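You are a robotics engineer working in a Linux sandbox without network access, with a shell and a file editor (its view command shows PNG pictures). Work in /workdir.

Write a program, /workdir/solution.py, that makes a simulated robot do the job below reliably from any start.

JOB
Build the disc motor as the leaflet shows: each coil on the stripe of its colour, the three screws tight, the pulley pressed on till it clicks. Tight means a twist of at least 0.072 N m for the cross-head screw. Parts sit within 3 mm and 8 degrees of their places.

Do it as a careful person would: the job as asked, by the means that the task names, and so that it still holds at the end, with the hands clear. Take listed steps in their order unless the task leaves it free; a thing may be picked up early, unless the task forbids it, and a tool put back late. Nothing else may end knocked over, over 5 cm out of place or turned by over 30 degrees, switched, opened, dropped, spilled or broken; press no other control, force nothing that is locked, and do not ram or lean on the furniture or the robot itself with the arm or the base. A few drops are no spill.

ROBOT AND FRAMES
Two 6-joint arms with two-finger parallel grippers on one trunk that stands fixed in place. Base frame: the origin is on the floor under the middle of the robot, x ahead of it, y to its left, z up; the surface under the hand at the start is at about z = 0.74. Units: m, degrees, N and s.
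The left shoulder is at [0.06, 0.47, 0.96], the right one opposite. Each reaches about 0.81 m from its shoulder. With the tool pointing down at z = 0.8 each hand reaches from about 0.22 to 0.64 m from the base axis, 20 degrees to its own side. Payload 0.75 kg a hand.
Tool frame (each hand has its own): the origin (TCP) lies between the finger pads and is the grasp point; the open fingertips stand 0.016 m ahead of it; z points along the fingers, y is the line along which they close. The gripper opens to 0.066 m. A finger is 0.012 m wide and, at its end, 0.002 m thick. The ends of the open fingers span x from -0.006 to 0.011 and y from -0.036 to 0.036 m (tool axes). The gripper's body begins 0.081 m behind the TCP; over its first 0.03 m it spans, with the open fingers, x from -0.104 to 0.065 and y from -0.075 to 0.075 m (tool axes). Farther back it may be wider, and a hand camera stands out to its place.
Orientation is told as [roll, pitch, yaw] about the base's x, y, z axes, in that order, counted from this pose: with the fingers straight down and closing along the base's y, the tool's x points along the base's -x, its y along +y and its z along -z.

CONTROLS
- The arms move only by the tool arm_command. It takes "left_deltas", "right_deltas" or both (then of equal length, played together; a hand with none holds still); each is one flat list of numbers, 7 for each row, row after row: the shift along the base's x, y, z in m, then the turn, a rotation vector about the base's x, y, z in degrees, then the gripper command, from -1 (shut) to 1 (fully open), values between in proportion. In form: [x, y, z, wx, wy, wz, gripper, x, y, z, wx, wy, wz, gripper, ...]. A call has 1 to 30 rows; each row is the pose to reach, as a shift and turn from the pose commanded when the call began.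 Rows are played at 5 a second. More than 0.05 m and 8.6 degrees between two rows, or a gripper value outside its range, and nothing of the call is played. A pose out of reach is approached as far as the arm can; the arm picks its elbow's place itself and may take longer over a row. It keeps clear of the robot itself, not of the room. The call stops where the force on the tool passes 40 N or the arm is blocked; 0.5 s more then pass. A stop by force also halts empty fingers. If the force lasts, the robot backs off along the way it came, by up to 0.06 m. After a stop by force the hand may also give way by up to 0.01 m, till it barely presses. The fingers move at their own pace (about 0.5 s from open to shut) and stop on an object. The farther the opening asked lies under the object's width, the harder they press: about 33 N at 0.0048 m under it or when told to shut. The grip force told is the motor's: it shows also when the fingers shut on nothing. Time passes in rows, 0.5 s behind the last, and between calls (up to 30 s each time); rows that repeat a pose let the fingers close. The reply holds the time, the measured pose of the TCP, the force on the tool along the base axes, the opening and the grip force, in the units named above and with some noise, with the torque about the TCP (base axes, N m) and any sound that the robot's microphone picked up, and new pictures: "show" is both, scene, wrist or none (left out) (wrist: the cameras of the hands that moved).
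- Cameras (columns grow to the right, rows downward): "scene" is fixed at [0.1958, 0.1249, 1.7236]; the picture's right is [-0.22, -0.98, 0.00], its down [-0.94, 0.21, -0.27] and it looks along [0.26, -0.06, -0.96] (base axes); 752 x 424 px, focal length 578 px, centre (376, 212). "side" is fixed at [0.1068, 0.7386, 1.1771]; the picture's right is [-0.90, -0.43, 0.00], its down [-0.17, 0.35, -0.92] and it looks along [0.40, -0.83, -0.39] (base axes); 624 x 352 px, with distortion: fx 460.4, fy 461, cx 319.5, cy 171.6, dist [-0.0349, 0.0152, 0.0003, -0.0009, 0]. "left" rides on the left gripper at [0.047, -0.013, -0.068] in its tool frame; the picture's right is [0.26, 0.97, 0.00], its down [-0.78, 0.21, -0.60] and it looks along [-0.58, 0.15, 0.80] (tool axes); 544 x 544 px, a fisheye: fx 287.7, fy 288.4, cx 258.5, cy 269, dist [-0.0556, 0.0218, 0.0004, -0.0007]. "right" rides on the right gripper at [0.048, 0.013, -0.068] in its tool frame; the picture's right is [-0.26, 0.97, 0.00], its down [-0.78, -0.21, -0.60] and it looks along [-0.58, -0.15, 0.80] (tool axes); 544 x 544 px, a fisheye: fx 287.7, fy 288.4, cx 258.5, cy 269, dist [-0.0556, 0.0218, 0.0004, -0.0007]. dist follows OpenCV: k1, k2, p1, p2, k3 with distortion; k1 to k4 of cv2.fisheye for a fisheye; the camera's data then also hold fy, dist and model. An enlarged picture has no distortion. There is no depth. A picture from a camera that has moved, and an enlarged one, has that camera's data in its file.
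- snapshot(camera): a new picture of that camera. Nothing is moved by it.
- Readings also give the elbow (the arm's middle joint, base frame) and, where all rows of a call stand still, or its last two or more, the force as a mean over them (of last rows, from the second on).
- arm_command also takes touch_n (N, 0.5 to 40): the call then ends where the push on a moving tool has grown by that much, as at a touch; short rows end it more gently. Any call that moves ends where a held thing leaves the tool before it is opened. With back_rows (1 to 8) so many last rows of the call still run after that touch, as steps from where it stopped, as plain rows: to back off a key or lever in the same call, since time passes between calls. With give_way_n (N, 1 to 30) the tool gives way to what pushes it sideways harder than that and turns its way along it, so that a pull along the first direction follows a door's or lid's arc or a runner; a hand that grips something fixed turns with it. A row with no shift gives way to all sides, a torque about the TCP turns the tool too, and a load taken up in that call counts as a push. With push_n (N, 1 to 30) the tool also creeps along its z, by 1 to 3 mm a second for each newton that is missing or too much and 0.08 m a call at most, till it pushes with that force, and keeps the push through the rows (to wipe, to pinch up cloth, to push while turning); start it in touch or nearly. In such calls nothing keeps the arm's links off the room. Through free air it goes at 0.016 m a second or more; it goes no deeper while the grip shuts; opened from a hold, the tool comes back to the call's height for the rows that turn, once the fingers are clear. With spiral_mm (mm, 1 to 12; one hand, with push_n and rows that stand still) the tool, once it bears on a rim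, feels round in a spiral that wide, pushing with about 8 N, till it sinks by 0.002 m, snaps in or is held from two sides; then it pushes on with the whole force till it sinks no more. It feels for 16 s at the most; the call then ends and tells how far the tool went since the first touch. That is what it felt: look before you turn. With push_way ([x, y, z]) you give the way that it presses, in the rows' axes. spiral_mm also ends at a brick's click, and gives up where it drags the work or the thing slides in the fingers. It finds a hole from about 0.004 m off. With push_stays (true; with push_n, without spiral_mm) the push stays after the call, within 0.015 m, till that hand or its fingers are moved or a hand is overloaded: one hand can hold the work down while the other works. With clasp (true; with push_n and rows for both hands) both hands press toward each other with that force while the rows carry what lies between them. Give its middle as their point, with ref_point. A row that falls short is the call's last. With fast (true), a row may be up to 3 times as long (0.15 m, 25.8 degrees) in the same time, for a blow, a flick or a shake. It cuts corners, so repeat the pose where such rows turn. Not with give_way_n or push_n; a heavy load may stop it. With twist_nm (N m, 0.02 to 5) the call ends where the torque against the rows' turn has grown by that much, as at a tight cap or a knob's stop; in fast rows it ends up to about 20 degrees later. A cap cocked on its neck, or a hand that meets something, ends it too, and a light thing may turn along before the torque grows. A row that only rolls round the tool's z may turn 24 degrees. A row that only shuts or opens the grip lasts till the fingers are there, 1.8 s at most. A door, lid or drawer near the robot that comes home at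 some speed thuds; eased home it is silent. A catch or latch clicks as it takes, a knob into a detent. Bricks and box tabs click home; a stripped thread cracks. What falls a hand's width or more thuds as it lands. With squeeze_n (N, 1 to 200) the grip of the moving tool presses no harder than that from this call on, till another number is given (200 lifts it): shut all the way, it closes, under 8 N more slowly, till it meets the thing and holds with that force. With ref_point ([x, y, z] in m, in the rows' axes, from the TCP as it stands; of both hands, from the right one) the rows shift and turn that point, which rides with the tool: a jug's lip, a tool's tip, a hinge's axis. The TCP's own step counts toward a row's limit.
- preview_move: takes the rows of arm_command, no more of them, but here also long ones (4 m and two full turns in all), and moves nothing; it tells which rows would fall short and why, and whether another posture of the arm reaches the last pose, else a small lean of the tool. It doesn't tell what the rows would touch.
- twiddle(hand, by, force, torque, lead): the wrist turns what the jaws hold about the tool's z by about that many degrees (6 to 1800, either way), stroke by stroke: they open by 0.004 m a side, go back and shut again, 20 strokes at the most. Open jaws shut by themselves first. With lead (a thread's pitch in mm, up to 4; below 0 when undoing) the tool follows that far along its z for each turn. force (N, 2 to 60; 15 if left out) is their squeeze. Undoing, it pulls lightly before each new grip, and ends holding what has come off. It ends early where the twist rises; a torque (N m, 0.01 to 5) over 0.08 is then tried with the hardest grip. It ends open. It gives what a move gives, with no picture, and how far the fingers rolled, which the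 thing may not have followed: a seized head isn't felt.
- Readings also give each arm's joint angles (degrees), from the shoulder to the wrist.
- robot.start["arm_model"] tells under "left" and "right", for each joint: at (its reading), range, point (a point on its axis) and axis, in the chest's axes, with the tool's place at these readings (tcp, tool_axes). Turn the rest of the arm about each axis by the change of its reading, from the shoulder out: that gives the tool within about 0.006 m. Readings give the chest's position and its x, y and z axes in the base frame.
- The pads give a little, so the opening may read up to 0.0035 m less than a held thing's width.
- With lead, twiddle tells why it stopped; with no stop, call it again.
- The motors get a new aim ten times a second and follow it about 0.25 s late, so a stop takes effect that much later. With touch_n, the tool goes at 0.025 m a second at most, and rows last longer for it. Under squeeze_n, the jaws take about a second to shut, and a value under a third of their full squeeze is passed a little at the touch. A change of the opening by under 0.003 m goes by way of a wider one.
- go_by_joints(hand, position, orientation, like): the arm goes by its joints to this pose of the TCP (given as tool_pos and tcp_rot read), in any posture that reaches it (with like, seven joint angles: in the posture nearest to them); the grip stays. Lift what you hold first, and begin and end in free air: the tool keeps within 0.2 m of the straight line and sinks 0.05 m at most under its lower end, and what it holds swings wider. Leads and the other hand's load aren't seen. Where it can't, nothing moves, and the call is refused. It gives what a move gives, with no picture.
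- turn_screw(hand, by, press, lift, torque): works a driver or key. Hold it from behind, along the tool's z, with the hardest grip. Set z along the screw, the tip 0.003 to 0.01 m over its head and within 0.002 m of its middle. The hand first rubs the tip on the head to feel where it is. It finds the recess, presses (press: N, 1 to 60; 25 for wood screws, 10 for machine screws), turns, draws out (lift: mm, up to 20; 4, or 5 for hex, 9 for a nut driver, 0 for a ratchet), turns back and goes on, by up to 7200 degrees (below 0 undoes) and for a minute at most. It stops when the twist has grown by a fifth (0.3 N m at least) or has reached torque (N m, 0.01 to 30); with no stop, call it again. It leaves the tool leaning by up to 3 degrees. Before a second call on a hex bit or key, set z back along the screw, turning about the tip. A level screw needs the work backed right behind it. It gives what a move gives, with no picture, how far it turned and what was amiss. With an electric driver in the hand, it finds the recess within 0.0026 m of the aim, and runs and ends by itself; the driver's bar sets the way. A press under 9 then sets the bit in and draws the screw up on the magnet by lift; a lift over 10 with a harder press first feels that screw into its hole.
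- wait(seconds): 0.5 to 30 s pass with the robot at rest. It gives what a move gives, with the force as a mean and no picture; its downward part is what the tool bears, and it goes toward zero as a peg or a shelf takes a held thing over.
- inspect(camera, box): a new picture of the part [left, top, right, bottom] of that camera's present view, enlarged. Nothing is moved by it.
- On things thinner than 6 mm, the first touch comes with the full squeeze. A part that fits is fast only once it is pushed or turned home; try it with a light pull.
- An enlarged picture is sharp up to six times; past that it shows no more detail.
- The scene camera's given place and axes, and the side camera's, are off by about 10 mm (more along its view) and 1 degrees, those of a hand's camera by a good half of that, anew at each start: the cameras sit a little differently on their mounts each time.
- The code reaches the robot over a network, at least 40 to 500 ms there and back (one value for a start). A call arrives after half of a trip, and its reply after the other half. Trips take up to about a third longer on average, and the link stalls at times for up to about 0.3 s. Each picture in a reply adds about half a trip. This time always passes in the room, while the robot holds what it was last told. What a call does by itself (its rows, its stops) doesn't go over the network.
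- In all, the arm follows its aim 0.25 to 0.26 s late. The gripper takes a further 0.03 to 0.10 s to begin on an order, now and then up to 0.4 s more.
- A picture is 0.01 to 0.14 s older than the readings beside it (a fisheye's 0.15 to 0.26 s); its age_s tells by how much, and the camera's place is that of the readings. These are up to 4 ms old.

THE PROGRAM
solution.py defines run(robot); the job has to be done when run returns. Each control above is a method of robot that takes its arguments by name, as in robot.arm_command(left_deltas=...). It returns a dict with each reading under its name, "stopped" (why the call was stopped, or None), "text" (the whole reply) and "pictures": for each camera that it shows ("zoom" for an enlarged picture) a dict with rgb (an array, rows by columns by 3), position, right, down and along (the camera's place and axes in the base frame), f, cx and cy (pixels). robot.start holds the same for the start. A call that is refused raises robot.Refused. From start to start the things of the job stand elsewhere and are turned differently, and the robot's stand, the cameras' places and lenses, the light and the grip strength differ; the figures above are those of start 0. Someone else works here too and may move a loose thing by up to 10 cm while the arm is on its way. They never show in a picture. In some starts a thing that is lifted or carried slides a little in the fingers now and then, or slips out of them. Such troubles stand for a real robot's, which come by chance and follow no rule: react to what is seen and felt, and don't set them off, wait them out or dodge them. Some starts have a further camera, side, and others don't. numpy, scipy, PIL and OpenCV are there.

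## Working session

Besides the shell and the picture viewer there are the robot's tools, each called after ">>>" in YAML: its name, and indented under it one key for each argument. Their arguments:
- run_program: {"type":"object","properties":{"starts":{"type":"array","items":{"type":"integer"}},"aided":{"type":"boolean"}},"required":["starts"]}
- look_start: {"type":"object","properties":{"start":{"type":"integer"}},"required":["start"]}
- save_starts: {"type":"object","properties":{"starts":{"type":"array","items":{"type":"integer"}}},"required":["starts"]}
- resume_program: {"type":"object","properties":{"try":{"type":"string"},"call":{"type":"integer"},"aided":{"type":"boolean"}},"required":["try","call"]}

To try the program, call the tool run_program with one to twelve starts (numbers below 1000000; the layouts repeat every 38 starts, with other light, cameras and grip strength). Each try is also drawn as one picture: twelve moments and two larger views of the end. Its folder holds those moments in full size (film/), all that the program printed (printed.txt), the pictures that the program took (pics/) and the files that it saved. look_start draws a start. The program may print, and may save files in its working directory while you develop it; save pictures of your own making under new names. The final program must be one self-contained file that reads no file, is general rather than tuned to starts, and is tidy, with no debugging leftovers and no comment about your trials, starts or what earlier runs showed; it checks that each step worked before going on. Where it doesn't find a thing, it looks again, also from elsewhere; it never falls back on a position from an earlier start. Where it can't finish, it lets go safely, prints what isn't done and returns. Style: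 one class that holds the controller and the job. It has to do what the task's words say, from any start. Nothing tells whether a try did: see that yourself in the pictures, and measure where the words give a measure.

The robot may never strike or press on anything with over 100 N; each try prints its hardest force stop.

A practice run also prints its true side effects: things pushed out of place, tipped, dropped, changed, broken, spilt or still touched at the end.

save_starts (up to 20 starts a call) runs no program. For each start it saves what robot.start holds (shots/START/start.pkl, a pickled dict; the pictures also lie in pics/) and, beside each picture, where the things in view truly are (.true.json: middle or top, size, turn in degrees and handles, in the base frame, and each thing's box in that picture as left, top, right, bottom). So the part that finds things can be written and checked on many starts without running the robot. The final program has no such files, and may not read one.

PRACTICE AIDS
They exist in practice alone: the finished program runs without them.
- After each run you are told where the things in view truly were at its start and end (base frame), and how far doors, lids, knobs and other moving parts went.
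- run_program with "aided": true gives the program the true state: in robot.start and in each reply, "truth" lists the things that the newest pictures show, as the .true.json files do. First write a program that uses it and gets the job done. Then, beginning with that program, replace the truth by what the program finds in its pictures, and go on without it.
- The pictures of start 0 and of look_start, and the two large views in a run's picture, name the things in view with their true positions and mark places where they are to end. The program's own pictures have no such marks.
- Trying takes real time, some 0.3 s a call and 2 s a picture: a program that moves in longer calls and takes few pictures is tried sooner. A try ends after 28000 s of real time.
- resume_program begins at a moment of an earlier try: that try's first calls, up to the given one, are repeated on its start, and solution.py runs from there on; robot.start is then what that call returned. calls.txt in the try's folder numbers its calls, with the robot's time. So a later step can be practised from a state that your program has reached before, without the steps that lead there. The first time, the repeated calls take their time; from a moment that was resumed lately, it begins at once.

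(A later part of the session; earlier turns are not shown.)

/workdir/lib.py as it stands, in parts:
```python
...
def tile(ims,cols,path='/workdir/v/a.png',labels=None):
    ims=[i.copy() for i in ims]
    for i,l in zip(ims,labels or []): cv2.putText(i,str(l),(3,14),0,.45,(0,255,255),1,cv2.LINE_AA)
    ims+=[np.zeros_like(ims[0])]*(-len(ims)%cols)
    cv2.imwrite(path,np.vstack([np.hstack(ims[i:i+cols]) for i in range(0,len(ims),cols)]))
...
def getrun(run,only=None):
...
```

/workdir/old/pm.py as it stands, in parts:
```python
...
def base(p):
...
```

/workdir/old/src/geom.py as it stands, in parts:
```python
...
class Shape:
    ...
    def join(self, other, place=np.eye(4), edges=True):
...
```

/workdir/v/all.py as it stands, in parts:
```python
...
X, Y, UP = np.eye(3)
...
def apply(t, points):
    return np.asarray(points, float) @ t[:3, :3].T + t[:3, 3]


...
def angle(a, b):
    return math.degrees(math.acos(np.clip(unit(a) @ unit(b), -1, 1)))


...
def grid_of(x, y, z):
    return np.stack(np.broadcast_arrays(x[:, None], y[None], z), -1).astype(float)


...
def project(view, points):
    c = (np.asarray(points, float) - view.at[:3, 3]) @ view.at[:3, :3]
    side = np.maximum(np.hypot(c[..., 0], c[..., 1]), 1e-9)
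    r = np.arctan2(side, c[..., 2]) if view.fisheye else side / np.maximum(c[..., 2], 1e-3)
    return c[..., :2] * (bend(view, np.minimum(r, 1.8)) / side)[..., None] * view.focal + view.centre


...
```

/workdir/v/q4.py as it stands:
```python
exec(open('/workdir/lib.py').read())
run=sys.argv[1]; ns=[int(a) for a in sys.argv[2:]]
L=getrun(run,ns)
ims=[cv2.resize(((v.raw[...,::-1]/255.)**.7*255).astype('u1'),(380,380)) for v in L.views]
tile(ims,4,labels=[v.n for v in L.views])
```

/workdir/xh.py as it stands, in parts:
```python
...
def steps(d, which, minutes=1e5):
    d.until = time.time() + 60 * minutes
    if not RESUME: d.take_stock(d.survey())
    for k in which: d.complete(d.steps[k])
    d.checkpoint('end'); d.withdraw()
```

```bash
cd /workdir && python3 v/q4.py 037_start41 189 208 219 227 230 410 488 491 541 568 595 625
```

```text
(no output)
```

View /workdir/v/a.png

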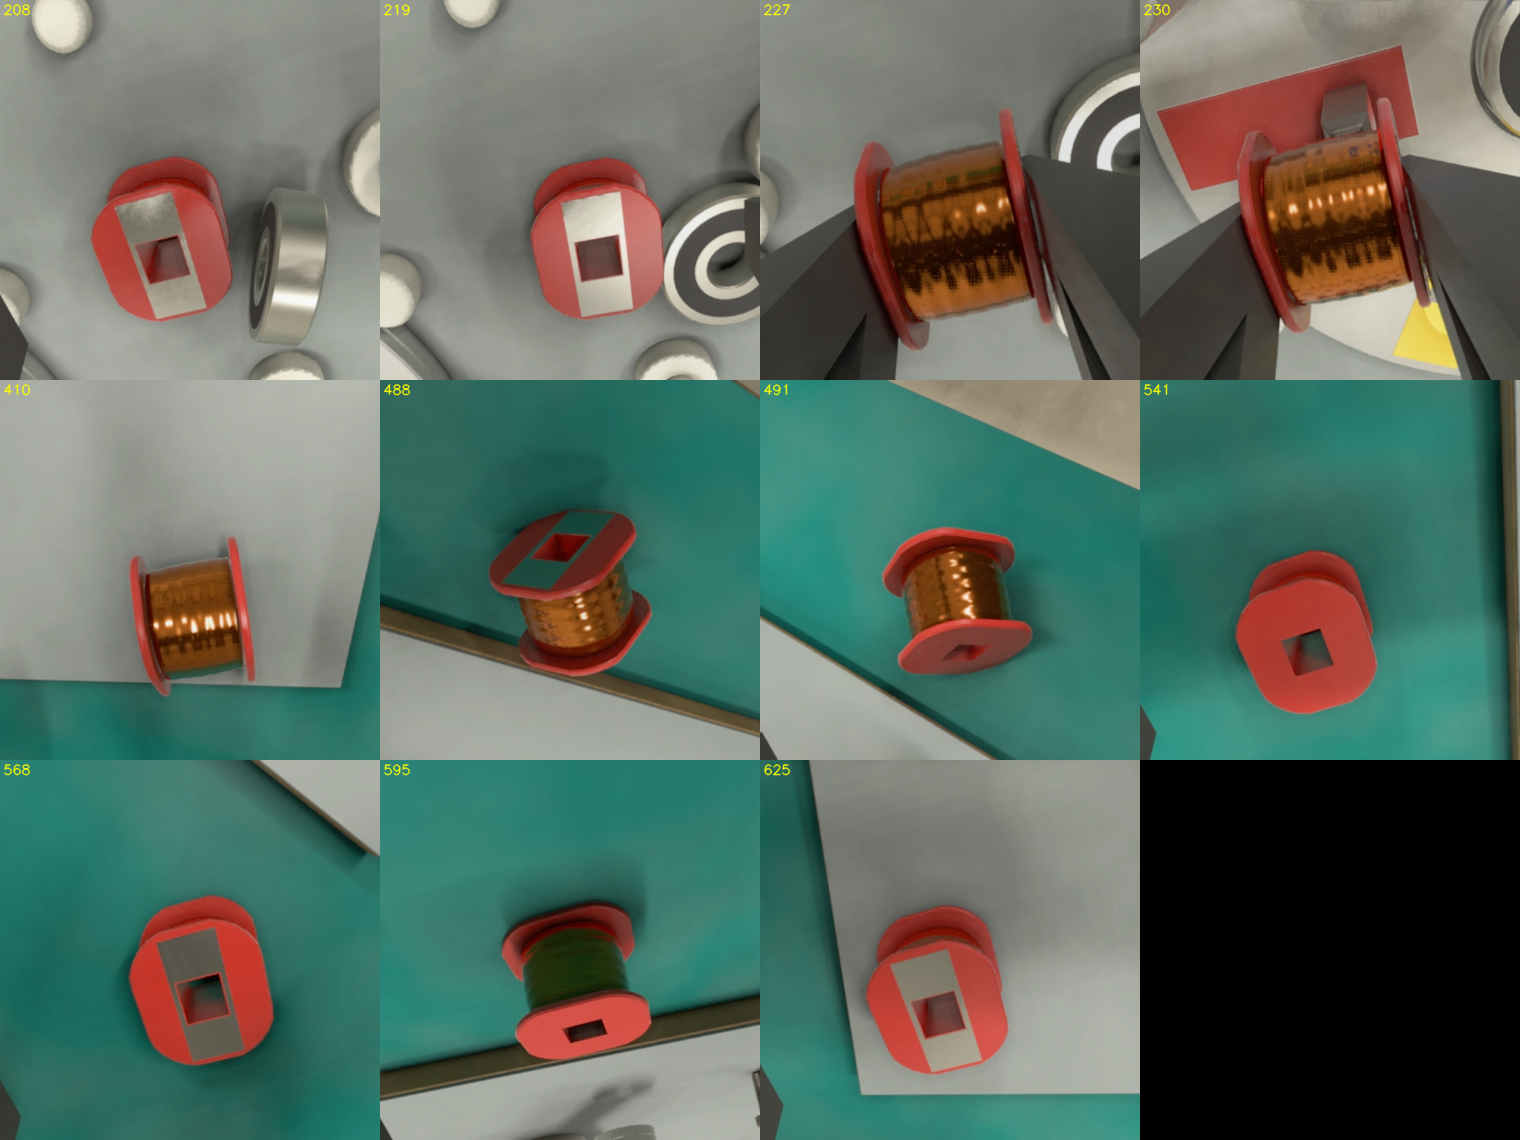

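```bash
cd /workdir && cat > v/y4.py <<'E'
import glob,re,sys,numpy as np
np.set_printoptions(precision=1,suppress=True,linewidth=200)
def vec(l): return [np.array([float(x) for x in m.split()]) for m in re.findall(r'\[([^\]]*)\]',l)]
for run in sorted(glob.glob('/workdir/runs/03[57]_start*')):
    on=False; row=None; last=0
    for l in open(run+'/notes.txt'):
        w=l.split()
        if len(w)<3: continue
        if w[2]=='PLAN': on=w[3]=='driver'; row=None
        if not on: continue
        if w[2]=='BITE': row=None
        if w[2]=='lug': lug=vec(l)[0]
        if w[2]=='head': head=vec(l)[0]
        if w[2]=='cross':
            if row and row['dips']: print(run[-3:],row['n'],'lug',row['lug'],'head',row['head'][:2],'dips',*row['dips'],'tw',row['tw'],'turned %.0f'%(float(w[4])-row['t']))
            row=dict(n=w[0],lug=lug,head=head,dips=[],t=float(w[4]),tw=None)
        if w[2]=='dip' and row: row['dips'].append(vec(l)[0])
        if w[2]=='twist' and row: row['tw']=vec(l)[2]
E
python3 v/y4.py; python3 v/q4.py 037_start42 897 928 929 942 993 1038 1039 1091
```

```text
t38 893 lug [-0.7 -1.3 -2.3] head [-0.5  0.4] dips [-0.4 -2.6  4.3] [-1.6 -4.5 -3.1] tw [ 1.9 -1.1 -0.6] turned 2
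t38 907 lug [-0.3 -0.5 -1.4] head [-0.9  0.5] dips [ 0.4 -2.  -0.2] [-0.2 -2.5 -0.4] tw [ 1.4 -1.8  2.2] turned -2
t38 921 lug [ 0.1  0.4 -2.4] head [-0.3  0.4] dips [-0.1 -0.5  1. ] [-0.9 -1.8  0.5] tw [1.8 0.9 2.2] turned -0
t38 935 lug [ 0.5  0.3 -2.5] head [0.  0.2] dips [ 1.9 -3.2  1.2] [ 2.3 -3.1  1.1] tw [ 3.3 -0.8  3.4] turned -0
t38 949 lug [-0.2 -0.2 -2.8] head [0.1 0.2] dips [-0.  -0.8  0.7] [-0.  -0.8  0.7] tw [2.7 1.6 2.5] turned 1
t38 967 lug [ 0.4  0.5 -0.4] head [0.  0.3] dips [-0.4  0.5  1.1] [-1.5 -0.   0.2] tw [ 2.3 -0.3  2.2] turned 28
t38 985 lug [ 0.5 -0.1 -0.8] head [0.8 0.2] dips [0.  0.3 0.8] [-0.1  0.1 -0.5] tw [ 0.9 -2.2  2.2] turned 32
t38 1025 lug [ 0.4  0.6 -1.1] head [1.  0.2] dips [-1.2 -1.3  1.4] [-1.1 -1.3  0.8] tw [ 0.5 -0.1  2.1] turned 29
t39 744 lug [ 0.5  0.5 -1.4] head [1.2 0.4] dips [-0.6  1.   1.2] [-0.5  1.1  1. ] tw [2.7 1.9 3. ] turned 29
t39 757 lug [-0.2  0.5 -0.5] head [0.6 0.3] dips [0.7 0.8 2.7] [0.7 1.  2.7] tw [3.2 3.2 5.6] turned 4
t39 768 lug [-0.   0.  -0.4] head [0.7 0.3] dips [1.4 0.3 2.4] [1.4 0.4 2.5] tw [3.4 2.9 5.2] turned -3
t39 780 lug [ 0.1  0.2 -0.5] head [0.7 0.3] dips [1.  0.2 2.3] [1.1 0.4 2.6] tw [3.6 2.1 5.3] turned -1
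t39 792 lug [-0.1  0.  -0.6] head [0.7 0.3] dips [1.1 0.7 1.9] [1.1 1.  2. ] tw [3.2 2.1 4.6] turned 0
t39 804 lug [-0.2 -0.1 -0.7] head [0.7 0.3] dips [1.5 0.2 2.7] [1.5 0.4 2.7] tw [1.9 3.4 5.1] turned 1
t39 822 lug [-0.   0.1 -0. ] head [0.2 0.1] dips [-0.7  0.1 -1.1] [-0.4  0.3 -1.1] tw [3.4 0.6 1.7] turned 26
t39 857 lug [-0.2  0.5 -0.7] head [0.6 0.3] dips [1.5 0.5 2.8] [1.5 0.6 2.8] tw [3.8 0.5 3.1] turned 11
t39 869 lug [-0.3  0.1 -0.8] head [0.7 0.3] dips [-0.9  0.1  1.3] [-1.8  0.1 -0.3] tw [-0.5  2.6  2.9] turned 18
t40 735 lug [ 0.3 -0.  -0.5] head [0.3 0.2] dips [-0.9 -0.1  0.3] [ 0.3  0.5 -0.9] tw [ 3.1 -1.4  1.9] turned 30
t40 750 lug [ 0.4  0.5 -1.3] head [0.7 0.4] dips [2.6 0.1 3.1] [3.1 0.8 3.1] tw [4.8 2.1 6.2] turned -3
t40 764 lug [ 0.   0.2 -1.2] head [0.8 0.4] dips [-0.7 -0.3  0.1] [ 0.1  1.2 -0.2] tw [3.  1.8 2.6] turned 28
t40 778 lug [ 0.4  0.2 -0.5] head [0.3 0.4] dips [ 0.4  1.1 -0.8] [ 1.8  2.  -0.7] tw [4.4 0.3 2.2] turned 28
t43 930 lug [ 0.1 -0.1 -0.2] head [0.4 0.2] dips [ 0.9 -2.1 -2.2] tw [-0.4 -2.1 -6.7] turned 19
t43 947 lug [ 0.3  0.3 -0.8] head [0.1 0.3] dips [ 0.2 -0.1  0.9] [ 0.6  0.3 -0.9] tw [ 2.7 -0.8  1.9] turned 30
t43 960 lug [-0.1  0.  -0.1] head [-0.1  0.1] dips [-0.2  0.4 -1.1] [-0.3  0.3 -1.1] tw [1.5 2.4 1.5] turned 31
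t47 803 lug [-0.3  0.2  0.2] head [-0.4  0.4] dips [-0.2  0.6 -1.2] [ 0.4 -0.5 -2. ] tw [-0.1 -2.7  1.2] turned 27
t47 817 lug [ 0.3  0.4 -0.6] head [-0.   0.3] dips [-0.1 -1.  -0.2] [-0.1 -0.8 -1.6] tw [ 2.7 -1.   1.2] turned 28
t47 835 lug [-0.1  0.   0.2] head [-0.1  0.3] dips [ 0.7 -0.4  0.7] [ 0.6 -0.1 -0.8] tw [-0.5 -0.6  1.4] turned 24
t64 827 lug [ 0.6  0.2 -1.3] head [0.9 0.2] dips [-0.1 -0.6 -0.1] [-0.7 -1.1 -0.1] tw [ 1.8 -0.4  2.7] turned 30
t64 842 lug [-0.3  0.4 -0.5] head [0.7 0.2] dips [ 1.1 -0.5 -0.1] [ 0.7 -1.  -0.1] tw [2.2 1.5 3. ] turned 31
t64 860 lug [-1.6 -0.6  0.5] head [0.2 0.2] dips [ 0.9 -0.2  0. ] [ 1.7 -0.2 -1. ] tw [3.  1.2 1.8] turned 30
t66 823 lug [ 0.2  0.4 -1. ] head [0.7 0.5] dips [-0.4  0.3 -0.6] [ 0.1  1.3 -0.9] tw [2.  1.5 2.1] turned 29
t66 841 lug [ 0.6  0.8 -1.6] head [0.1 0.3] dips [-0.1  0.6 -0.3] [-0.3  0.5 -0.3] tw [2.  0.4 2.6] turned 30
t66 854 lug [ 0.3  0.4 -0.5] head [-0.1  0.2] dips [-0.8  0.4 -1.2] [-0.9  0.5 -1.2] tw [ 2.9 -0.1  1.7] turned 28
t68 859 lug [ 0.3  0.1 -1.3] head [0.9 0.3] dips [-0.8  0.8 -0.2] [-0.6  1.3 -0.2] tw [1.4 1.1 2.6] turned 30
t68 875 lug [-0.1  0.6 -0.7] head [0.8 0.2] dips [-0.5  0.5  1.9] [-1.   0.3  0.3] tw [0.5 1.9 3.2] turned 31
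t68 891 lug [-0.1  0.2  0.2] head [0.2 0.2] dips [-0.7  0.3  0.3] [-0.4  0.5 -0.7] tw [ 3.1 -0.2  1.8] turned 33
t69 1058 lug [ 0.5  0.8 -0.8] head [0.1 0.4] dips [ 1.2 -0.1  1.4] [ 0.3  0.8 -0.8] tw [ 3.3 -0.3  2.4] turned 30
t69 1072 lug [-0.1  0.5 -0.2] head [0.4 0.3] dips [-0.3 -0.1 -1. ] [-0.1  0.3 -1. ] tw [2.2 1.3 2.4] turned 30
t69 1087 lug [ 0.1  0.1 -0.4] head [0.1 0.1] dips [-0.2  0.4 -1.9] tw [ 2.  -0.8  1.4] turned 27
t70 715 lug [1.6 4.9 1.8] head [3.3 1.6] dips [-8.4 -8.9  5.1] [-10.9  -6.8   3.9] tw [-15.6   2.6 -20.7] turned -6
t70 737 lug [1.1 1.9 0.2] head [0.5 0.3] dips [ 3.6 -3.3  8.3] [ 4.1 -5.3 20.8] tw [  3.3  -7.4 -20.3] turned 4
t70 759 lug [ 0.8  6.8 -0.1] head [0.7 0.4] dips [ 5.6 -1.5 16.6] [ 6.7 -3.3 20.8] tw [ 3.8 -0.7 19.5] turned 6
t70 833 lug [-1.   0.1 -1. ] head [0.7 0.4] dips [0.8 1.2 2.4] [1.3 2.1 2.4] tw [3.  2.4 5. ] turned 0
t70 846 lug [ 0.2  0.1 -1.4] head [0.6 0.4] dips [0.7 0.4 2.9] [-0.3 -0.3  1. ] tw [1.7 1.5 2.1] turned 29
t70 859 lug [ 0.1  0.2 -0.2] head [0.3 0.2] dips [-0.3 -0.   0.2] [-0.6 -0.3 -1.4] tw [3.  0.5 1.7] turned 29
124 730 lug [ 0.2 -0.1 -0.5] head [0.3 0.2] dips [-0.4 -0.1  0. ] [-0.2  0.1 -1.1] tw [ 1.2 -0.1  2. ] turned 31
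124 745 lug [-0.2  0.4 -0.4] head [0.7 0.4] dips [ 0.2 -0.7  0.9] [ 0.  -0.7 -0.3] tw [1.6 1.6 2.4] turned 29
124 763 lug [-0.   0.2  0.1] head [0.2 0.2] dips [ 0.5 -0.4 -1.3] [ 0.8 -0.2 -1.3] tw [2.  0.8 1.7] turned 28
143 802 lug [ 0.3  0.6 -1.3] head [1.2 0.4] dips [-0.2 -0.3 -0.5] [-0.1 -0.4 -0.7] tw [2.4 1.8 2.2] turned 29
143 820 lug [ 0.7  0.2 -1.5] head [0.4 0.4] dips [ 0.2  0.8 -1. ] [ 0.3  0.8 -1. ] tw [ 3.  -0.1  2.1] turned 29
143 837 lug [ 0.6 -0.  -0.6] head [0.3 0.4] dips [-0.8  0.7 -0.7] [-0.6  0.9 -0.9] tw [ 3.  -1.6  2.2] turned 33
t41 1121 lug [ 0.4  0.1 -0.8] head [0.4 0.6] dips [ 0.1 -0.2 -1. ] [ 0.4 -0.1 -1. ] tw [ 3.  -1.8  2. ] turned 38
t41 1139 lug [-0.4  0.5 -0.7] head [0.6 0.5] dips [0.1 0.4 1.7] [-0.7  0.6  1.1] tw [0.6 2.7 2.8] turned 46
t41 1155 lug [ 0.1  0.1 -0. ] head [-0.2  0.3] dips [-1.4  0.1  0.1] [-1.4  0.5 -0.2] tw [0.8 2.6 1.4] turned 16
t42 897 lug [ 0.2  0.3 -0.7] head [0.6 0.4] dips [-0.4  1.4  3. ] [1.  1.4 2.1] tw [3.4 1.5 5.4] turned 0
t42 911 lug [ 0.   0.2 -0.7] head [0.6 0.5] dips [ 0.1 -0.5  3.1] [-1.1 -1.5  0.4] tw [0.4 0.7 2.1] turned 32
t42 929 lug [-0.1  0.6 -0.8] head [0.7 0.6] dips [2.2 0.9 3. ] [2.4 1.8 2.9] tw [5.  1.4 1.8] turned -1
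t42 942 lug [-0.1 -0.1 -0.9] head [0.6 0.6] dips [1.6 1.  3.1] [2.7 1.4 3. ] tw [5.3 1.  1.7] turned 0
t42 953 lug [ 0.2 -0.2 -0.6] head [0.8 0.7] dips [0.4 0.2 2.6] [0.7 0.4 2.6] tw [5.4 0.3 1.7] turned -0
t42 963 lug [-0.3 -0.1 -0.6] head [0.8 0.7] dips [1.4 1.1 2.6] [1.4 1.2 2.7] tw [4.4 1.5 1.5] turned 0
t42 975 lug [ 0.3  0.1 -0.7] head [0.8 0.7] dips [1.3 0.4 2.8] [2.1 1.9 2.9] tw [3.2 0.3 1.9] turned 1
t42 993 lug [ 0.1  0.3 -0.2] head [0.3 0.4] dips [-0.2 -0.7  0.6] [-1.3 -0.6 -1. ] tw [0.9 1.9 1.5] turned 31
t42 1039 lug [-0.1  0.5 -0.8] head [0.8 0.6] dips [1.1 0.7 2.6] [1.1 0.7 2.6] tw [3.  2.2 5.3] turned -0
t42 1050 lug [-0.2  0.2 -0.8] head [0.9 0.6] dips [-0.1 -1.4  2.2] [ 0.7 -0.6  2.2] tw [3.6 0.9 5.2] turned 0
t42 1064 lug [ 0.1  0.1 -0.9] head [1.  0.6] dips [0.3 0.9 2.7] [0.8 1.3 2.6] tw [2.8 2.6 5.7] turned -0
t42 1077 lug [ 0.2  0.1 -0.9] head [0.8 0.6] dips [1.  0.4 2.4] [1.1 0.8 2.4] tw [4.8 0.1 1.5] turned 0
t42 1091 lug [-0.6 -0.3 -0.6] head [0.8 0.6] dips [-0.3 -0.3 -0.5] [-0.1 -0.2 -0.5] tw [1.6 1.8 2.6] turned 29
t44 770 lug [ 0.3  0.1 -0.3] head [0.3 0.3] dips [-0.4 -0.3 -1.2] [ 0.1  0.  -1.2] tw [ 3.1 -0.5  1.4] turned 27
t44 786 lug [ 0.2  0.5 -1.4] head [0.9 0.3] dips [ 0.3 -0.  -0.1] [ 0.2 -0.  -0.1] tw [3.  1.6 2.7] turned 32
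t44 805 lug [ 0.   0.2 -0.1] head [0.3 0.2] dips [ 0.1 -0.6 -1.3] [ 0.1 -0.6 -1.4] tw [1.8 1.2 1.8] turned 31
t45 732 lug [ 0.2  0.1 -0.6] head [0.8 0.2] dips [0.2 0.2 0.5] [ 0.4 -0.1 -0.8] tw [ 3.2 -0.8  2. ] turned 31
t45 748 lug [ 0.3  0.3 -0.7] head [1.1 0.2] dips [-0.1 -0.5  1.1] [-0.4 -0.7 -0.4] tw [ 4.5 -0.7  2.4] turned 32
t45 763 lug [0.1 0.2 0.1] head [0.2 0.1] dips [ 0.1  0.3 -0.5] [-0.3  0.3 -1.2] tw [1.9 2.2 1.4] turned 30
t46 878 lug [ 0.1  0.7 -1.1] head [0.7 0.3] dips [0.1 0.9 0.1] [0.1 1.  0.1] tw [3.3 1.8 3. ] turned 29
t46 896 lug [-0.2  0.3 -0.4] head [0.6 0.2] dips [0.9 0.1 1.8] [0.2 0.4 0.1] tw [2.6 2.7 2.3] turned 30
t46 912 lug [0.  0.  0.2] head [-0.7  0.3] dips [ 0.  -0.7 -1.9] tw [2.6 0.6 1.1] turned 36
t50 894 lug [ 0.6  0.1 -0.6] head [0.2 0.5] dips [-0.7 -0.1 -0.7] [-0.1  0.3 -1.1] tw [ 2.6 -1.4  2. ] turned 30
t50 909 lug [-0.6  0.7 -0.7] head [0.5 0.4] dips [0.7 0.2 2.3] [0.8 0.2 2.3] tw [2.7 1.9 5.2] turned 0
t50 920 lug [ 0.9  0.7 -0.2] head [0.7 0.5] dips [0.5 0.3 2.3] [0.9 0.8 1.9] tw [4.2 1.2 1. ] turned -0
t50 930 lug [-1.7 -0.6 -0.4] head [0.6 0.4] dips [ 0.5 -1.1  1.2] [-0.5 -1.4 -0.8] tw [1.3 1.1 2. ] turned 30
t50 945 lug [-0.1  0.3 -0.3] head [0.4 0.3] dips [1.3 0.6 1.9] [1.7 0.9 1.8] tw [3.5 2.1 5. ] turned 0
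t50 955 lug [ 0.2  0.  -0.4] head [0.5 0.3] dips [0.6 0.8 2. ] [0.6 0.8 2. ] tw [3.5 3.9 3.5] turned -0
t50 967 lug [-0.2  0.2 -0.6] head [0.4 0.2] dips [ 0.  -1.4 -0.8] [ 0.1 -1.2 -0.8] tw [0.6 0.8 2.1] turned 31
t51 877 lug [ 0.4  0.2 -1.1] head [1.1 0.2] dips [ 1.   1.1 -0.8] [ 2.1  1.9 -0.9] tw [ 1.1 -0.1  1.9] turned 32
t51 895 lug [ 0.3  0.5 -1.2] head [1.  0.5] dips [0.2 0.6 1. ] [0.3 1.  1. ] tw [2.3 1.9 2.9] turned 31
t51 914 lug [0.  0.3 0.2] head [0.4 0.4] dips [ 1.1  0.4 -1.3] [ 1.3  0.6 -1.3] tw [2.4 2.1 1.4] turned 31
t52 934 lug [ 0.2  0.6 -1.3] head [0.6 0.5] dips [-0.1 -1.2  1.3] [ 0.2 -0.7 -0.8] tw [ 2.1 -0.4  2.5] turned 29
t52 949 lug [-0.2  0.5 -0.6] head [0.5 0.5] dips [ 0.8 -0.2 -0.6] [ 0.6 -0.5 -0.5] tw [1.7 0.9 2.3] turned 29
t52 964 lug [ 0.1  0.2 -0.1] head [-0.4  0.2] dips [ 0.3 -0.6 -2.1] tw [2.5 0.4 1.3] turned 29
t53 841 lug [ 0.3 -0.4 -0.3] head [0.8 0.2] dips [ 0.2 -0.1 -1. ] [ 0.2 -0.1 -0.8] tw [ 0.3 -0.6  2.3] turned 25
t53 859 lug [ 0.4  0.4 -1. ] head [0.8 0.3] dips [-1.3 -0.3  1.1] [-1.1 -0.2  0.3] tw [ 2.9 -1.8  3.7] turned 65
t53 876 lug [0.3 0.2 0.1] head [0.5 0.2] dips [ 0.5 -0.6 -1. ] [ 0.5 -0.6 -1.1] tw [2.8 1.2 1.9] turned 28
```

View /workdir/v/a.png

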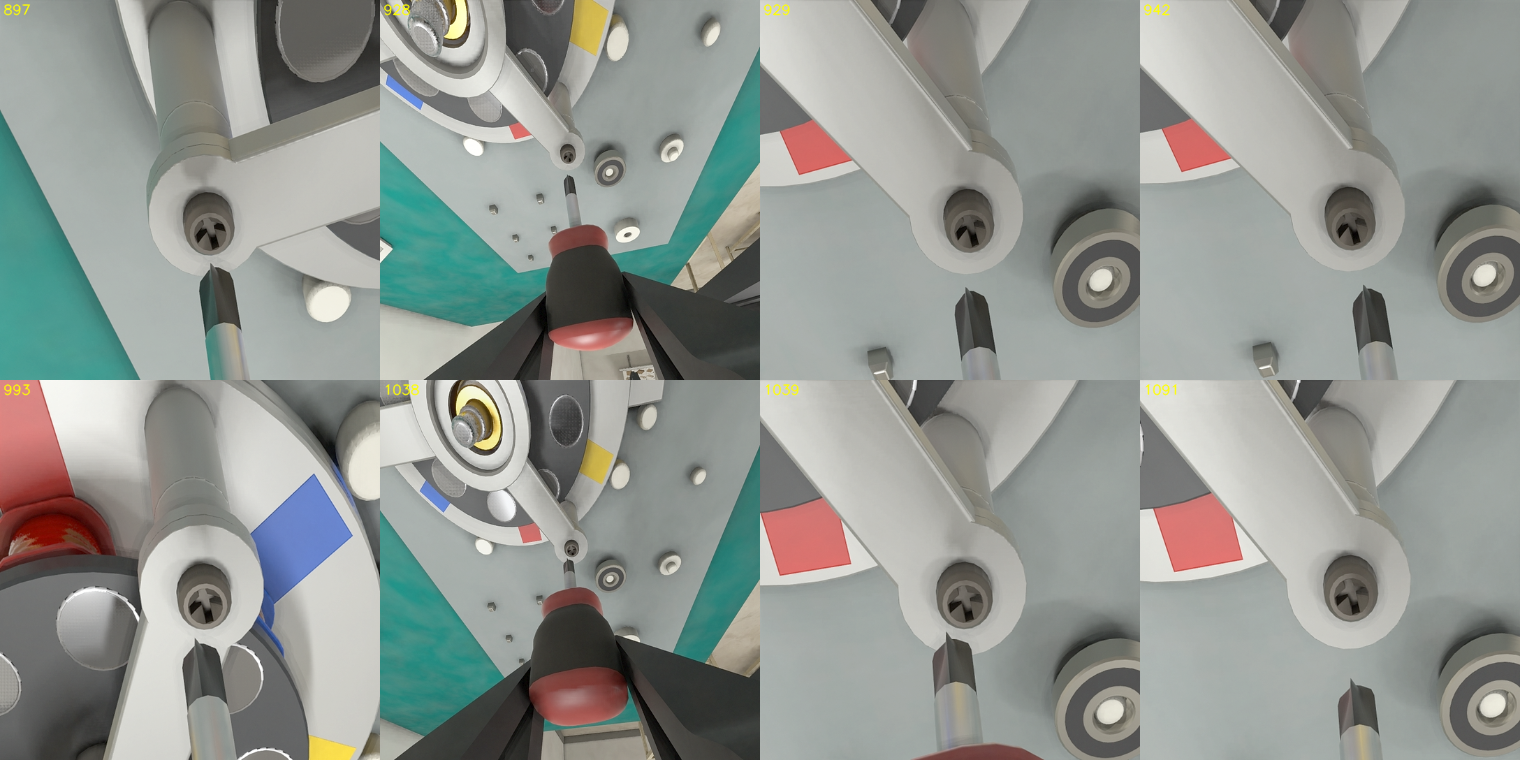

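```bash
cd /workdir && grep -E " cross |BITE" runs/037_start41/notes.txt runs/037_start53/notes.txt | cut -c1-120; grep -n "def cross_angle" -A24 src/f_find.py; grep -n "def strip_support" -B2 -A25 src/f_find.py; grep -n "def recognise" -A40 src/f_find.py
```

```text
runs/037_start41/notes.txt:1116 t1955 BITE the screw at 0 degrees 1.96 [ 37. -39.  49.  -4.  61.  11.]
runs/037_start41/notes.txt:1121 t1960  cross 31.63 0.0 []
runs/037_start41/notes.txt:1134 t1979  cross -6.38 38.02 []
runs/037_start41/notes.txt:1134 t1979 BITE the screw at 120 degrees 0.87 [ 40. -41.  53.  19.  68. -64.]
runs/037_start41/notes.txt:1139 t1992  cross 17.58 0.0 []
runs/037_start41/notes.txt:1150 t2008  cross -28.52 46.1 []
runs/037_start41/notes.txt:1150 t2008 BITE the screw at 240 degrees 0.69 [ 33. -60.  85.  17.  48. -44.]
runs/037_start41/notes.txt:1155 t2012  cross 7.28 0.0 []
runs/037_start41/notes.txt:1167 t2031  cross -8.68 15.96 []
runs/037_start53/notes.txt:836 t1463 BITE the screw at 0 degrees 2.49 [ 39. -36.  43.   4.  62.   8.]
runs/037_start53/notes.txt:841 t1486  cross 25.97 0.0 []
runs/037_start53/notes.txt:854 t1506  cross 0.49 25.48 []
runs/037_start53/notes.txt:854 t1506 BITE the screw at 120 degrees 0.97 [ 49. -43.  56.   2.  57.  12.]
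runs/037_start53/notes.txt:859 t1510  cross -3.25 0.0 []
runs/037_start53/notes.txt:871 t1534  cross 21.83 64.92 []
runs/037_start53/notes.txt:871 t1534 BITE the screw at 240 degrees 0.79 [ 35. -57.  80.  22.  50. -41.]
runs/037_start53/notes.txt:876 t1538  cross -19.37 0.0 []
runs/037_start53/notes.txt:886 t1554  cross 42.41 28.23 []
226:def cross_angle(view, at):
227-    """By how many degrees, of 90, the dark slots in a screw's head are turned in the room."""
228-    points = np.array([ring(radius, 7 + radius, 72) for radius in (2.3, 2.6)]) @ swing(UP, at[:3, 2]).T + at[:3, 3]
229-    shade = np.log(sample(view.rgb, project(view, points)).mean((0, 2)) + 5)
230-    return -np.angle(-np.fft.fft(shade)[4], deg=True) / 4
231-
232-
162-
163-
164:def strip_support(at, views):
165-    """How well the views bear out that a coil has its pale strip on top, along its x, and nothing like it below."""
166-    support, weight = 0.0, 0.3
167-    for view, side in product(views, (1, -1)):
168-        facing = unit(view.at[:3, 3] - at[:3, 3]) @ at[:3, 2] * side
169-        points = apply(at, grid_of(np.array([-8.5, 0, 8.5]), np.array([-8.5, 0, 8.5]), 9.3 * side)).reshape(9, 3)[[1, 7, 3, 5]]
170-        if facing > 0.2 and unhidden(view.screens, view.at[:3, 3], points).all():
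171-            rgb = sample(view.rgb, project(view, points[None]))[0] / view.white
172-            vivid = np.ptp(rgb, axis=1) / (rgb.max(1) + 0.05)
173-            paler = 1 - vivid[:2].sum() / (vivid[2:].sum() + 0.02)
174-            support += facing * (min(paler, 0.4) - 0.15 if side > 0 else 0.15 - min(abs(paler), 0.4))
175-            weight += facing
176-    return support / weight
177-
178-
179-def rests_flat(at):
180-    return abs(at[2, 2]) > 0.99999 or abs(at[2, 2]) < 1e-4
181-
182-
183-def recognise(views, kind, guesses, reach, older=()):
184-    """The pose, within reach of one of the guesses, in which a part of this kind best explains the views. A guess that
185-    stands or lies flat keeps its height and its tilt, and is the likelier for it."""
186-    views = [near_view(view, np.mean([guess[:3, 3] for guess in guesses], axis=0), kind.radius + 20) for view in views]
187-
188-    def firm(at):
189-        if not rests_flat(at):
183:def recognise(views, kind, guesses, reach, older=()):
184-    """The pose, within reach of one of the guesses, in which a part of this kind best explains the views. A guess that
185-    stands or lies flat keeps its height and its tilt, and is the likelier for it."""
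186-    views = [near_view(view, np.mean([guess[:3, 3] for guess in guesses], axis=0), kind.radius + 20) for view in views]
187-
188-    def firm(at):
189-        if not rests_flat(at):
190-            return firmness(reach + 1, 15)
191-        if abs(at[2, 2]) > 0.5:
192-            return firmness((reach + 1, reach + 1, 0.6), (0.25, 0.25, 2 if kind is DRIVER else 15))
193-        return firmness((reach + 1, reach + 1, 0.6), (15, 0.25, 15), np.c_[at[:3, 2], np.cross(UP, at[:3, 2]), UP])
194-
195-    def merit(one):
196-        colours = one.score if kind.paint == ANY else np.mean([likeness(kind.shape, one.at, view) for view in views])
197-        return (one.score + colours) / 2 - 0.05 * (not rests_flat(one.prior))
198-
199-    found = best_fit(kind.shape, guesses, views, firm, np.geomspace(1.3 * reach + 1.5, 1.5, 6), 160, merit)
200-    if kind.paint in COILS and found.score > kind.sure:
201-        at = flattened(found.at) if rests_flat(found.prior) else found.at
202-        ways = [best_fit(kind.shape, [at @ pose(turn(X, flip) @ turn(UP, spin))], views, firm, (2.5, 1.5), 120, merit)
203-                for flip in (0, 180) for spin in (0, 90)]
204-        found = max(ways, key=lambda way: way.score + strip_support(way.at, views + list(older)))
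205-    found.at = right_way_up(kind, flattened(found.at) if rests_flat(found.prior) else found.at)
206-    return found
207-
208-
209-def find_parts(views, base, kind, count, known, taken):
210-    """Up to count poses of parts of a kind: in their holders, or wherever the views show one. Known are the faces of all
211-    else that stands about, and taken the poses of the parts of this kind that are accounted for."""
212-    finds, masked = [], [view_with(view, screens=np.r_[view.screens, known]) for view in views]
213-    places = [[base @ home @ spun(spin) for spin in kind.spins] for home in kind.homes]
214-    for stage in range(2):
215-        finds += [recognise(best_views(masked, guesses[0][:3, 3] + UP * min(kind.top, 8), 3), kind, guesses, min(kind.blob / 2, 12))
216-                  for guesses in places]
217-        poses = []
218-        for found in sorted(finds, key=lambda found: -found.score):
219-            if found.score > kind.sure and all(np.linalg.norm(found.at[:3, 3] - at[:3, 3]) > 1.3 * kind.blob for at in poses + taken):
220-                poses.append(found.at)
221-        if len(poses) >= count or stage:
222-            return poses[:count]
223-        places = [[resting(base, kind, rot, point) for rot in attitudes(kind)] for point in spots(masked, base, kind, 2 * count + 1, known)]
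```

```bash
cd /workdir && cat > v/y5.py <<'E'
exec(open('/workdir/lib.py').read())
ims=[];lab=[]
for run,ns in (('037_start41',(1121,1134,1139,1150,1155,1167)),('037_start53',(841,854,859,871,876,886))):
    L=getrun(run,ns)
    for v in L.views:
        im=((v.raw[...,::-1]/255.)**.5*255).astype('u1'); h=im.shape[0]; im=im[h*3//10:h*7//10,h*3//10:h*7//10]
        ims.append(cv2.resize(im,(250,250),interpolation=cv2.INTER_CUBIC)); lab.append(v.n)
tile(ims,6,labels=lab)
E
python3 v/y5.py
```

```text
(no output)
```

View /workdir/v/a.png

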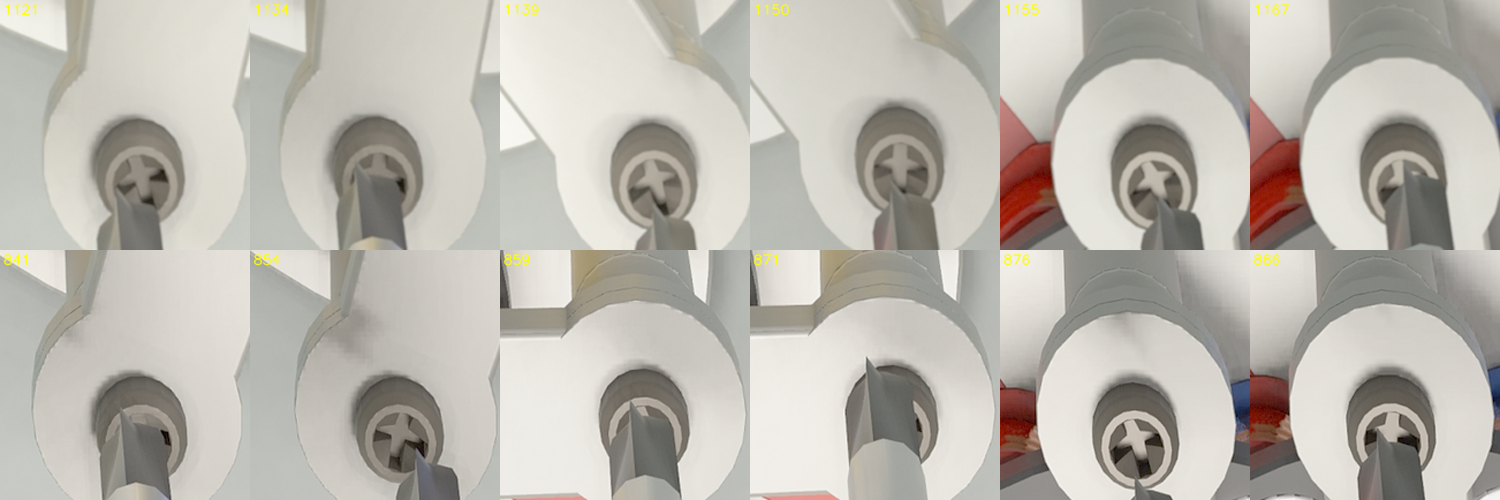

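```bash
cd /workdir && ls runs/037_start53 | grep -v state_ ; cat runs/037_start53/printed.txt | tail -5; ls runs/037_start53/film | head -30; grep -E " screw [0-9]+ .* 2$" runs/037_start53/notes.txt; grep -E " fan " runs/037_start53/notes.txt | cut -c1-80
```

```text
calls.txt
film
film.png
log.pkl
notes.txt
pic0.pkl
pics
printed.txt
solution.py
The motor is built.
real 3845 cpu 214 robot 1698 calls 978
00_0s.png
01_36s.png
02_86s.png
03_172s.png
04_286s.png
05_395s.png
06_621s.png
07_856s.png
08_1062s.png
09_1242s.png
10_1529s.png
11_1698s.png
594 t1098 screw 27 0.1 29.96 0.72 2175.36 2
737 t1310 screw 16 0.35 37.04 0.43 2359.01 2
828 t1449 screw 11 0.86 -23.27 3.68 2186.69 2
478 t817 fan right 26 40 90 9.23 [ 32. -25.  40.  27.  60. -57.]
595 t1100 fan right 4 150 300 3.74 [  49.  -24.   33.    4.   75. -152.]
738 t1312 fan right 0 150 300 1.08 [  41.  -39.   63.    4.   65. -153.]
```

```bash
cd /workdir && cat > v/y6.py <<'E'
import re,sys
T={41:(-85,-99,-20),42:(154,161,156),44:(177,135,159),45:(-4,95,64),46:(61,-104,37),50:(-87,83,-84),51:(-163,44,-21),52:(144,-98,46),53:(94,131,-132),124:(-16,81,156),143:(144,-171,155)}
wrap=lambda d,p:(d+p/2)%p-p/2
for s,t in T.items():
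    down=[];cur=None;meas={}
    for l in open('runs/037_start%d/notes.txt'%s):
        w=l.split()
        if len(w)>7 and w[2]=='screw' and w[-1]=='2': down.append((float(w[5]),float(w[7])))
        if len(w)>3 and w[2]=='BITE': cur=int(w[6])//120
        if len(w)>3 and w[2]=='cross': meas.setdefault(cur,[]).append(float(w[3]))
        if len(w)>3 and w[2]=='PLAN' and w[3]=='driver': pitch=w[-1]
    print(s,pitch[:4],' | '.join('run %d down %5.1f first %+5.1f true turn %5.1f last err %+5.1f'%(d[1],d[0],wrap(meas[k][0]-d[0],90),wrap(d[0]-t[k]-20,90)+20,wrap(meas[k][-1]-t[k],90)) for k,d in enumerate(down)))
E
python3 v/y6.py; awk '$1>=595 && $1<=740' runs/037_start53/notes.txt | grep -E " screw | stroke" | cut -c1-120
```

```text
41 20.0 run 2196 down  27.3 first  +4.3 true turn  22.3 last err -11.4 | run 2179 down  11.2 first  +6.4 true turn  20.2 last err -19.5 | run 2199 down -21.1 first +28.3 true turn  -1.1 last err +11.3
42 20.0 run 2181 down   0.9 first  +5.3 true turn  26.9 last err  +0.6 | run 2188 down   5.7 first  +2.8 true turn  24.7 last err  -0.0 | run 2184 down   6.8 first  -0.4 true turn  30.8 last err  -0.1
44 20.0 run 2180 down  25.2 first  +3.7 true turn  28.2 last err  +5.3 | run 2177 down -15.0 first  +2.4 true turn  30.0 last err  +0.2 | run 2180 down  12.0 first  -1.3 true turn  33.0 last err  +1.1
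45 20.0 run 2178 down  22.3 first  +1.7 true turn  26.3 last err  -3.1 | run 2192 down  31.5 first  +2.5 true turn  26.5 last err  -2.6 | run 2181 down   3.5 first  -0.9 true turn  29.5 last err  -1.2
46 25.0 run 2248 down   1.5 first  -3.5 true turn  30.5 last err  -2.4 | run 2170 down  14.5 first  -0.7 true turn  28.5 last err  -2.3 | run 2170 down -27.6 first  +3.9 true turn  25.4 last err  -6.9
50 30.0 run 2185 down  29.8 first  +2.3 true turn  26.8 last err  -1.2 | run 2183 down  20.6 first  +0.8 true turn  27.6 last err  -1.1 | run 2183 down  32.0 first  +2.0 true turn  26.0 last err  -3.3
51 20.0 run 2175 down -43.6 first  +0.1 true turn  29.4 last err  -2.2 | run 2190 down -20.4 first  +2.5 true turn  25.6 last err  -2.7 | run 2176 down   6.3 first  +1.6 true turn  27.4 last err  -2.2
52 20.0 run 2256 down -11.8 first  +3.8 true turn  24.2 last err  -1.0 | run 2195 down  20.6 first  -1.8 true turn  28.6 last err  -2.4 | run 2186 down -19.1 first  +3.1 true turn  24.9 last err  -0.6
53 20.0 run 2175 down  30.0 first  -4.0 true turn  26.0 last err  -3.5 | run 2359 down  37.0 first -40.3 true turn  -4.0 last err -19.2 | run 2186 down -23.3 first  +3.9 true turn  18.7 last err  -5.6
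124 20.0 run 2180 down  11.8 first  -0.6 true turn  27.8 last err  -4.1 | run 2178 down  20.4 first  -1.3 true turn  29.4 last err  -0.7 | run 2181 down   2.0 first  +2.5 true turn  26.0 last err  +0.4
143 20.0 run 2180 down -11.8 first  +2.6 true turn  24.2 last err  -1.9 | run 2190 down  34.1 first  +3.0 true turn  25.1 last err  -0.8 | run 2178 down   1.6 first  +0.6 true turn  26.6 last err  -6.0
599 t1109 screw 0 5.38 -33.95 0 0.0 0
608 t1123  stroke 300 7.8 32.5 [2.19 0.04 1.2 ] [-0.49 -2.21  1.07]
612 t1129 screw 1 4.59 -8.86 244.91 244.91 0
618 t1139  stroke 300 7.7 32.7 [ 1.25 -1.17  0.16] [ 0.92 -1.44  0.12]
622 t1144 screw 2 3.81 -34.93 296.07 540.98 0
626 t1152  stroke 300 7.6 32.9 [ 1.39 -1.63  1.32] [ 1.31 -1.72  1.29]
630 t1157 screw 3 3.22 28.82 296.25 837.23 0
634 t1164  stroke 300 7.9 33.3 [ 1.01 -1.54 -0.36] [ 1.34 -1.25 -0.37]
638 t1170 screw 4 2.62 3.93 294.88 1132.12 0
644 t1180  stroke 300 7.9 32.8 [ 0.89 -1.    0.74] [ 0.8  -1.08  0.73]
648 t1185 screw 5 1.88 -28.45 302.38 1434.5 0
655 t1196  stroke 300 0.2 26.0 [-1.6  -2.14  6.87] [2.02 0.86 7.04]
660 t1203 screw 6 1.86 15.5 226.05 1660.55 0
669 t1217  stroke 300 7.5 33.4 [ 1.96 -1.31  1.55] [ 0.85 -2.24  1.49]
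673 t1222 screw 7 1.34 -23.07 308.58 1969.12 0
679 t1231  stroke 160 8.0 33.3 [2.16 1.28 0.9 ] [2.43 0.33 1.05]
682 t1235 screw 8 0.84 -2.28 159.21 2128.33 0
687 t1242  stroke 40 7.6 33.0 [1.42 0.33 1.51] [-1.3   0.72  1.48]
689 t1244 screw 9 0.95 -38.57 36.28 2164.61 0
694 t1252  stroke 40 7.7 32.9 [1.36 0.32 3.34] [-1.36  0.6   3.31]
696 t1254 screw 10 0.69 9.14 42.29 2206.91 0
701 t1262  stroke 40 7.4 33.1 [1.29 0.51 2.04] [-1.16  0.81  2.02]
703 t1264 screw 11 0.47 -30.82 39.96 2246.87 0
708 t1271  stroke 40 7.4 33.2 [1.5  0.21 2.7 ] [-1.51  0.56  2.64]
710 t1273 screw 12 0.45 20.47 38.71 2285.57 0
715 t1281  stroke 40 7.6 32.6 [0.01 0.25 1.91] [-0.06  0.14  1.92]
717 t1283 screw 13 0.22 -21.77 42.25 2327.82 0
721 t1289  stroke 40 7.4 33.1 [1.54 0.08 1.97] [-1.55  0.48  1.9 ]
723 t1291 screw 14 0.25 -43.98 22.2 2350.03 0
728 t1298  stroke 40 7.6 33.0 [ 0.42 -0.06  2.46] [-0.57 -0.04  2.43]
730 t1301 screw 15 0.38 37.47 8.55 2358.58 1
735 t1308  stroke 40 7.5 33.0 [0.72 0.72 2.07] [-0.57  0.83  2.07]
737 t1310 screw 16 0.35 37.04 0.43 2359.01 2
```

```bash
cd /workdir && grep -E " screw [0-9]+ " runs/037_start41/notes.txt | tail -4; cat > v/y5.py <<'E'
exec(open('/workdir/lib.py').read())
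ims=[];lab=[]
import re
for run in ('037_start41','037_start53'):
    N=[l.split() for l in open('runs/%s/notes.txt'%run)]
    ns=[int(w[0]) for w in N if len(w)>7 and w[2]=='screw' and w[-1]=='2']+[int(w[0]) for w in N if len(w)>3 and w[2]=='cross']
    L=getrun(run,ns); V={v.n:v for v in L.views}
    for k in range(3):
      for n in (ns[k],ns[3+2*k],ns[4+2*k]):
        v=V[n]; slot=L.steps[5][k]
        c=apply(L.base@slot.seat,UP*9.4)
        # top view of the head
        g=np.linspace(-7,7,240); P=grid_of(g[::-1],g[::-1],0)+c
        px=project(v,P.reshape(-1,3)).reshape(240,240,2).astype(np.float32)
        im=cv2.remap(((v.raw[...,::-1]/255.)**.6*255).astype('u1'),px[...,0],px[...,1],cv2.INTER_CUBIC)
        ims.append(im); lab.append('%d el%d'%(n,90-angle(v.at[:3,3]-c,UP)))
tile(ims,6,labels=lab)
E
python3 v/y5.py
```

```text
1086 t1907 screw 10 0.75 2.35 9.03 2175.88 1
1093 t1916 screw 11 0.27 -17.12 19.47 2195.35 0
1100 t1926 screw 12 0.55 -13.2 -3.92 2191.43 1
1107 t1936 screw 13 0.6 -21.06 7.86 2199.29 2
```

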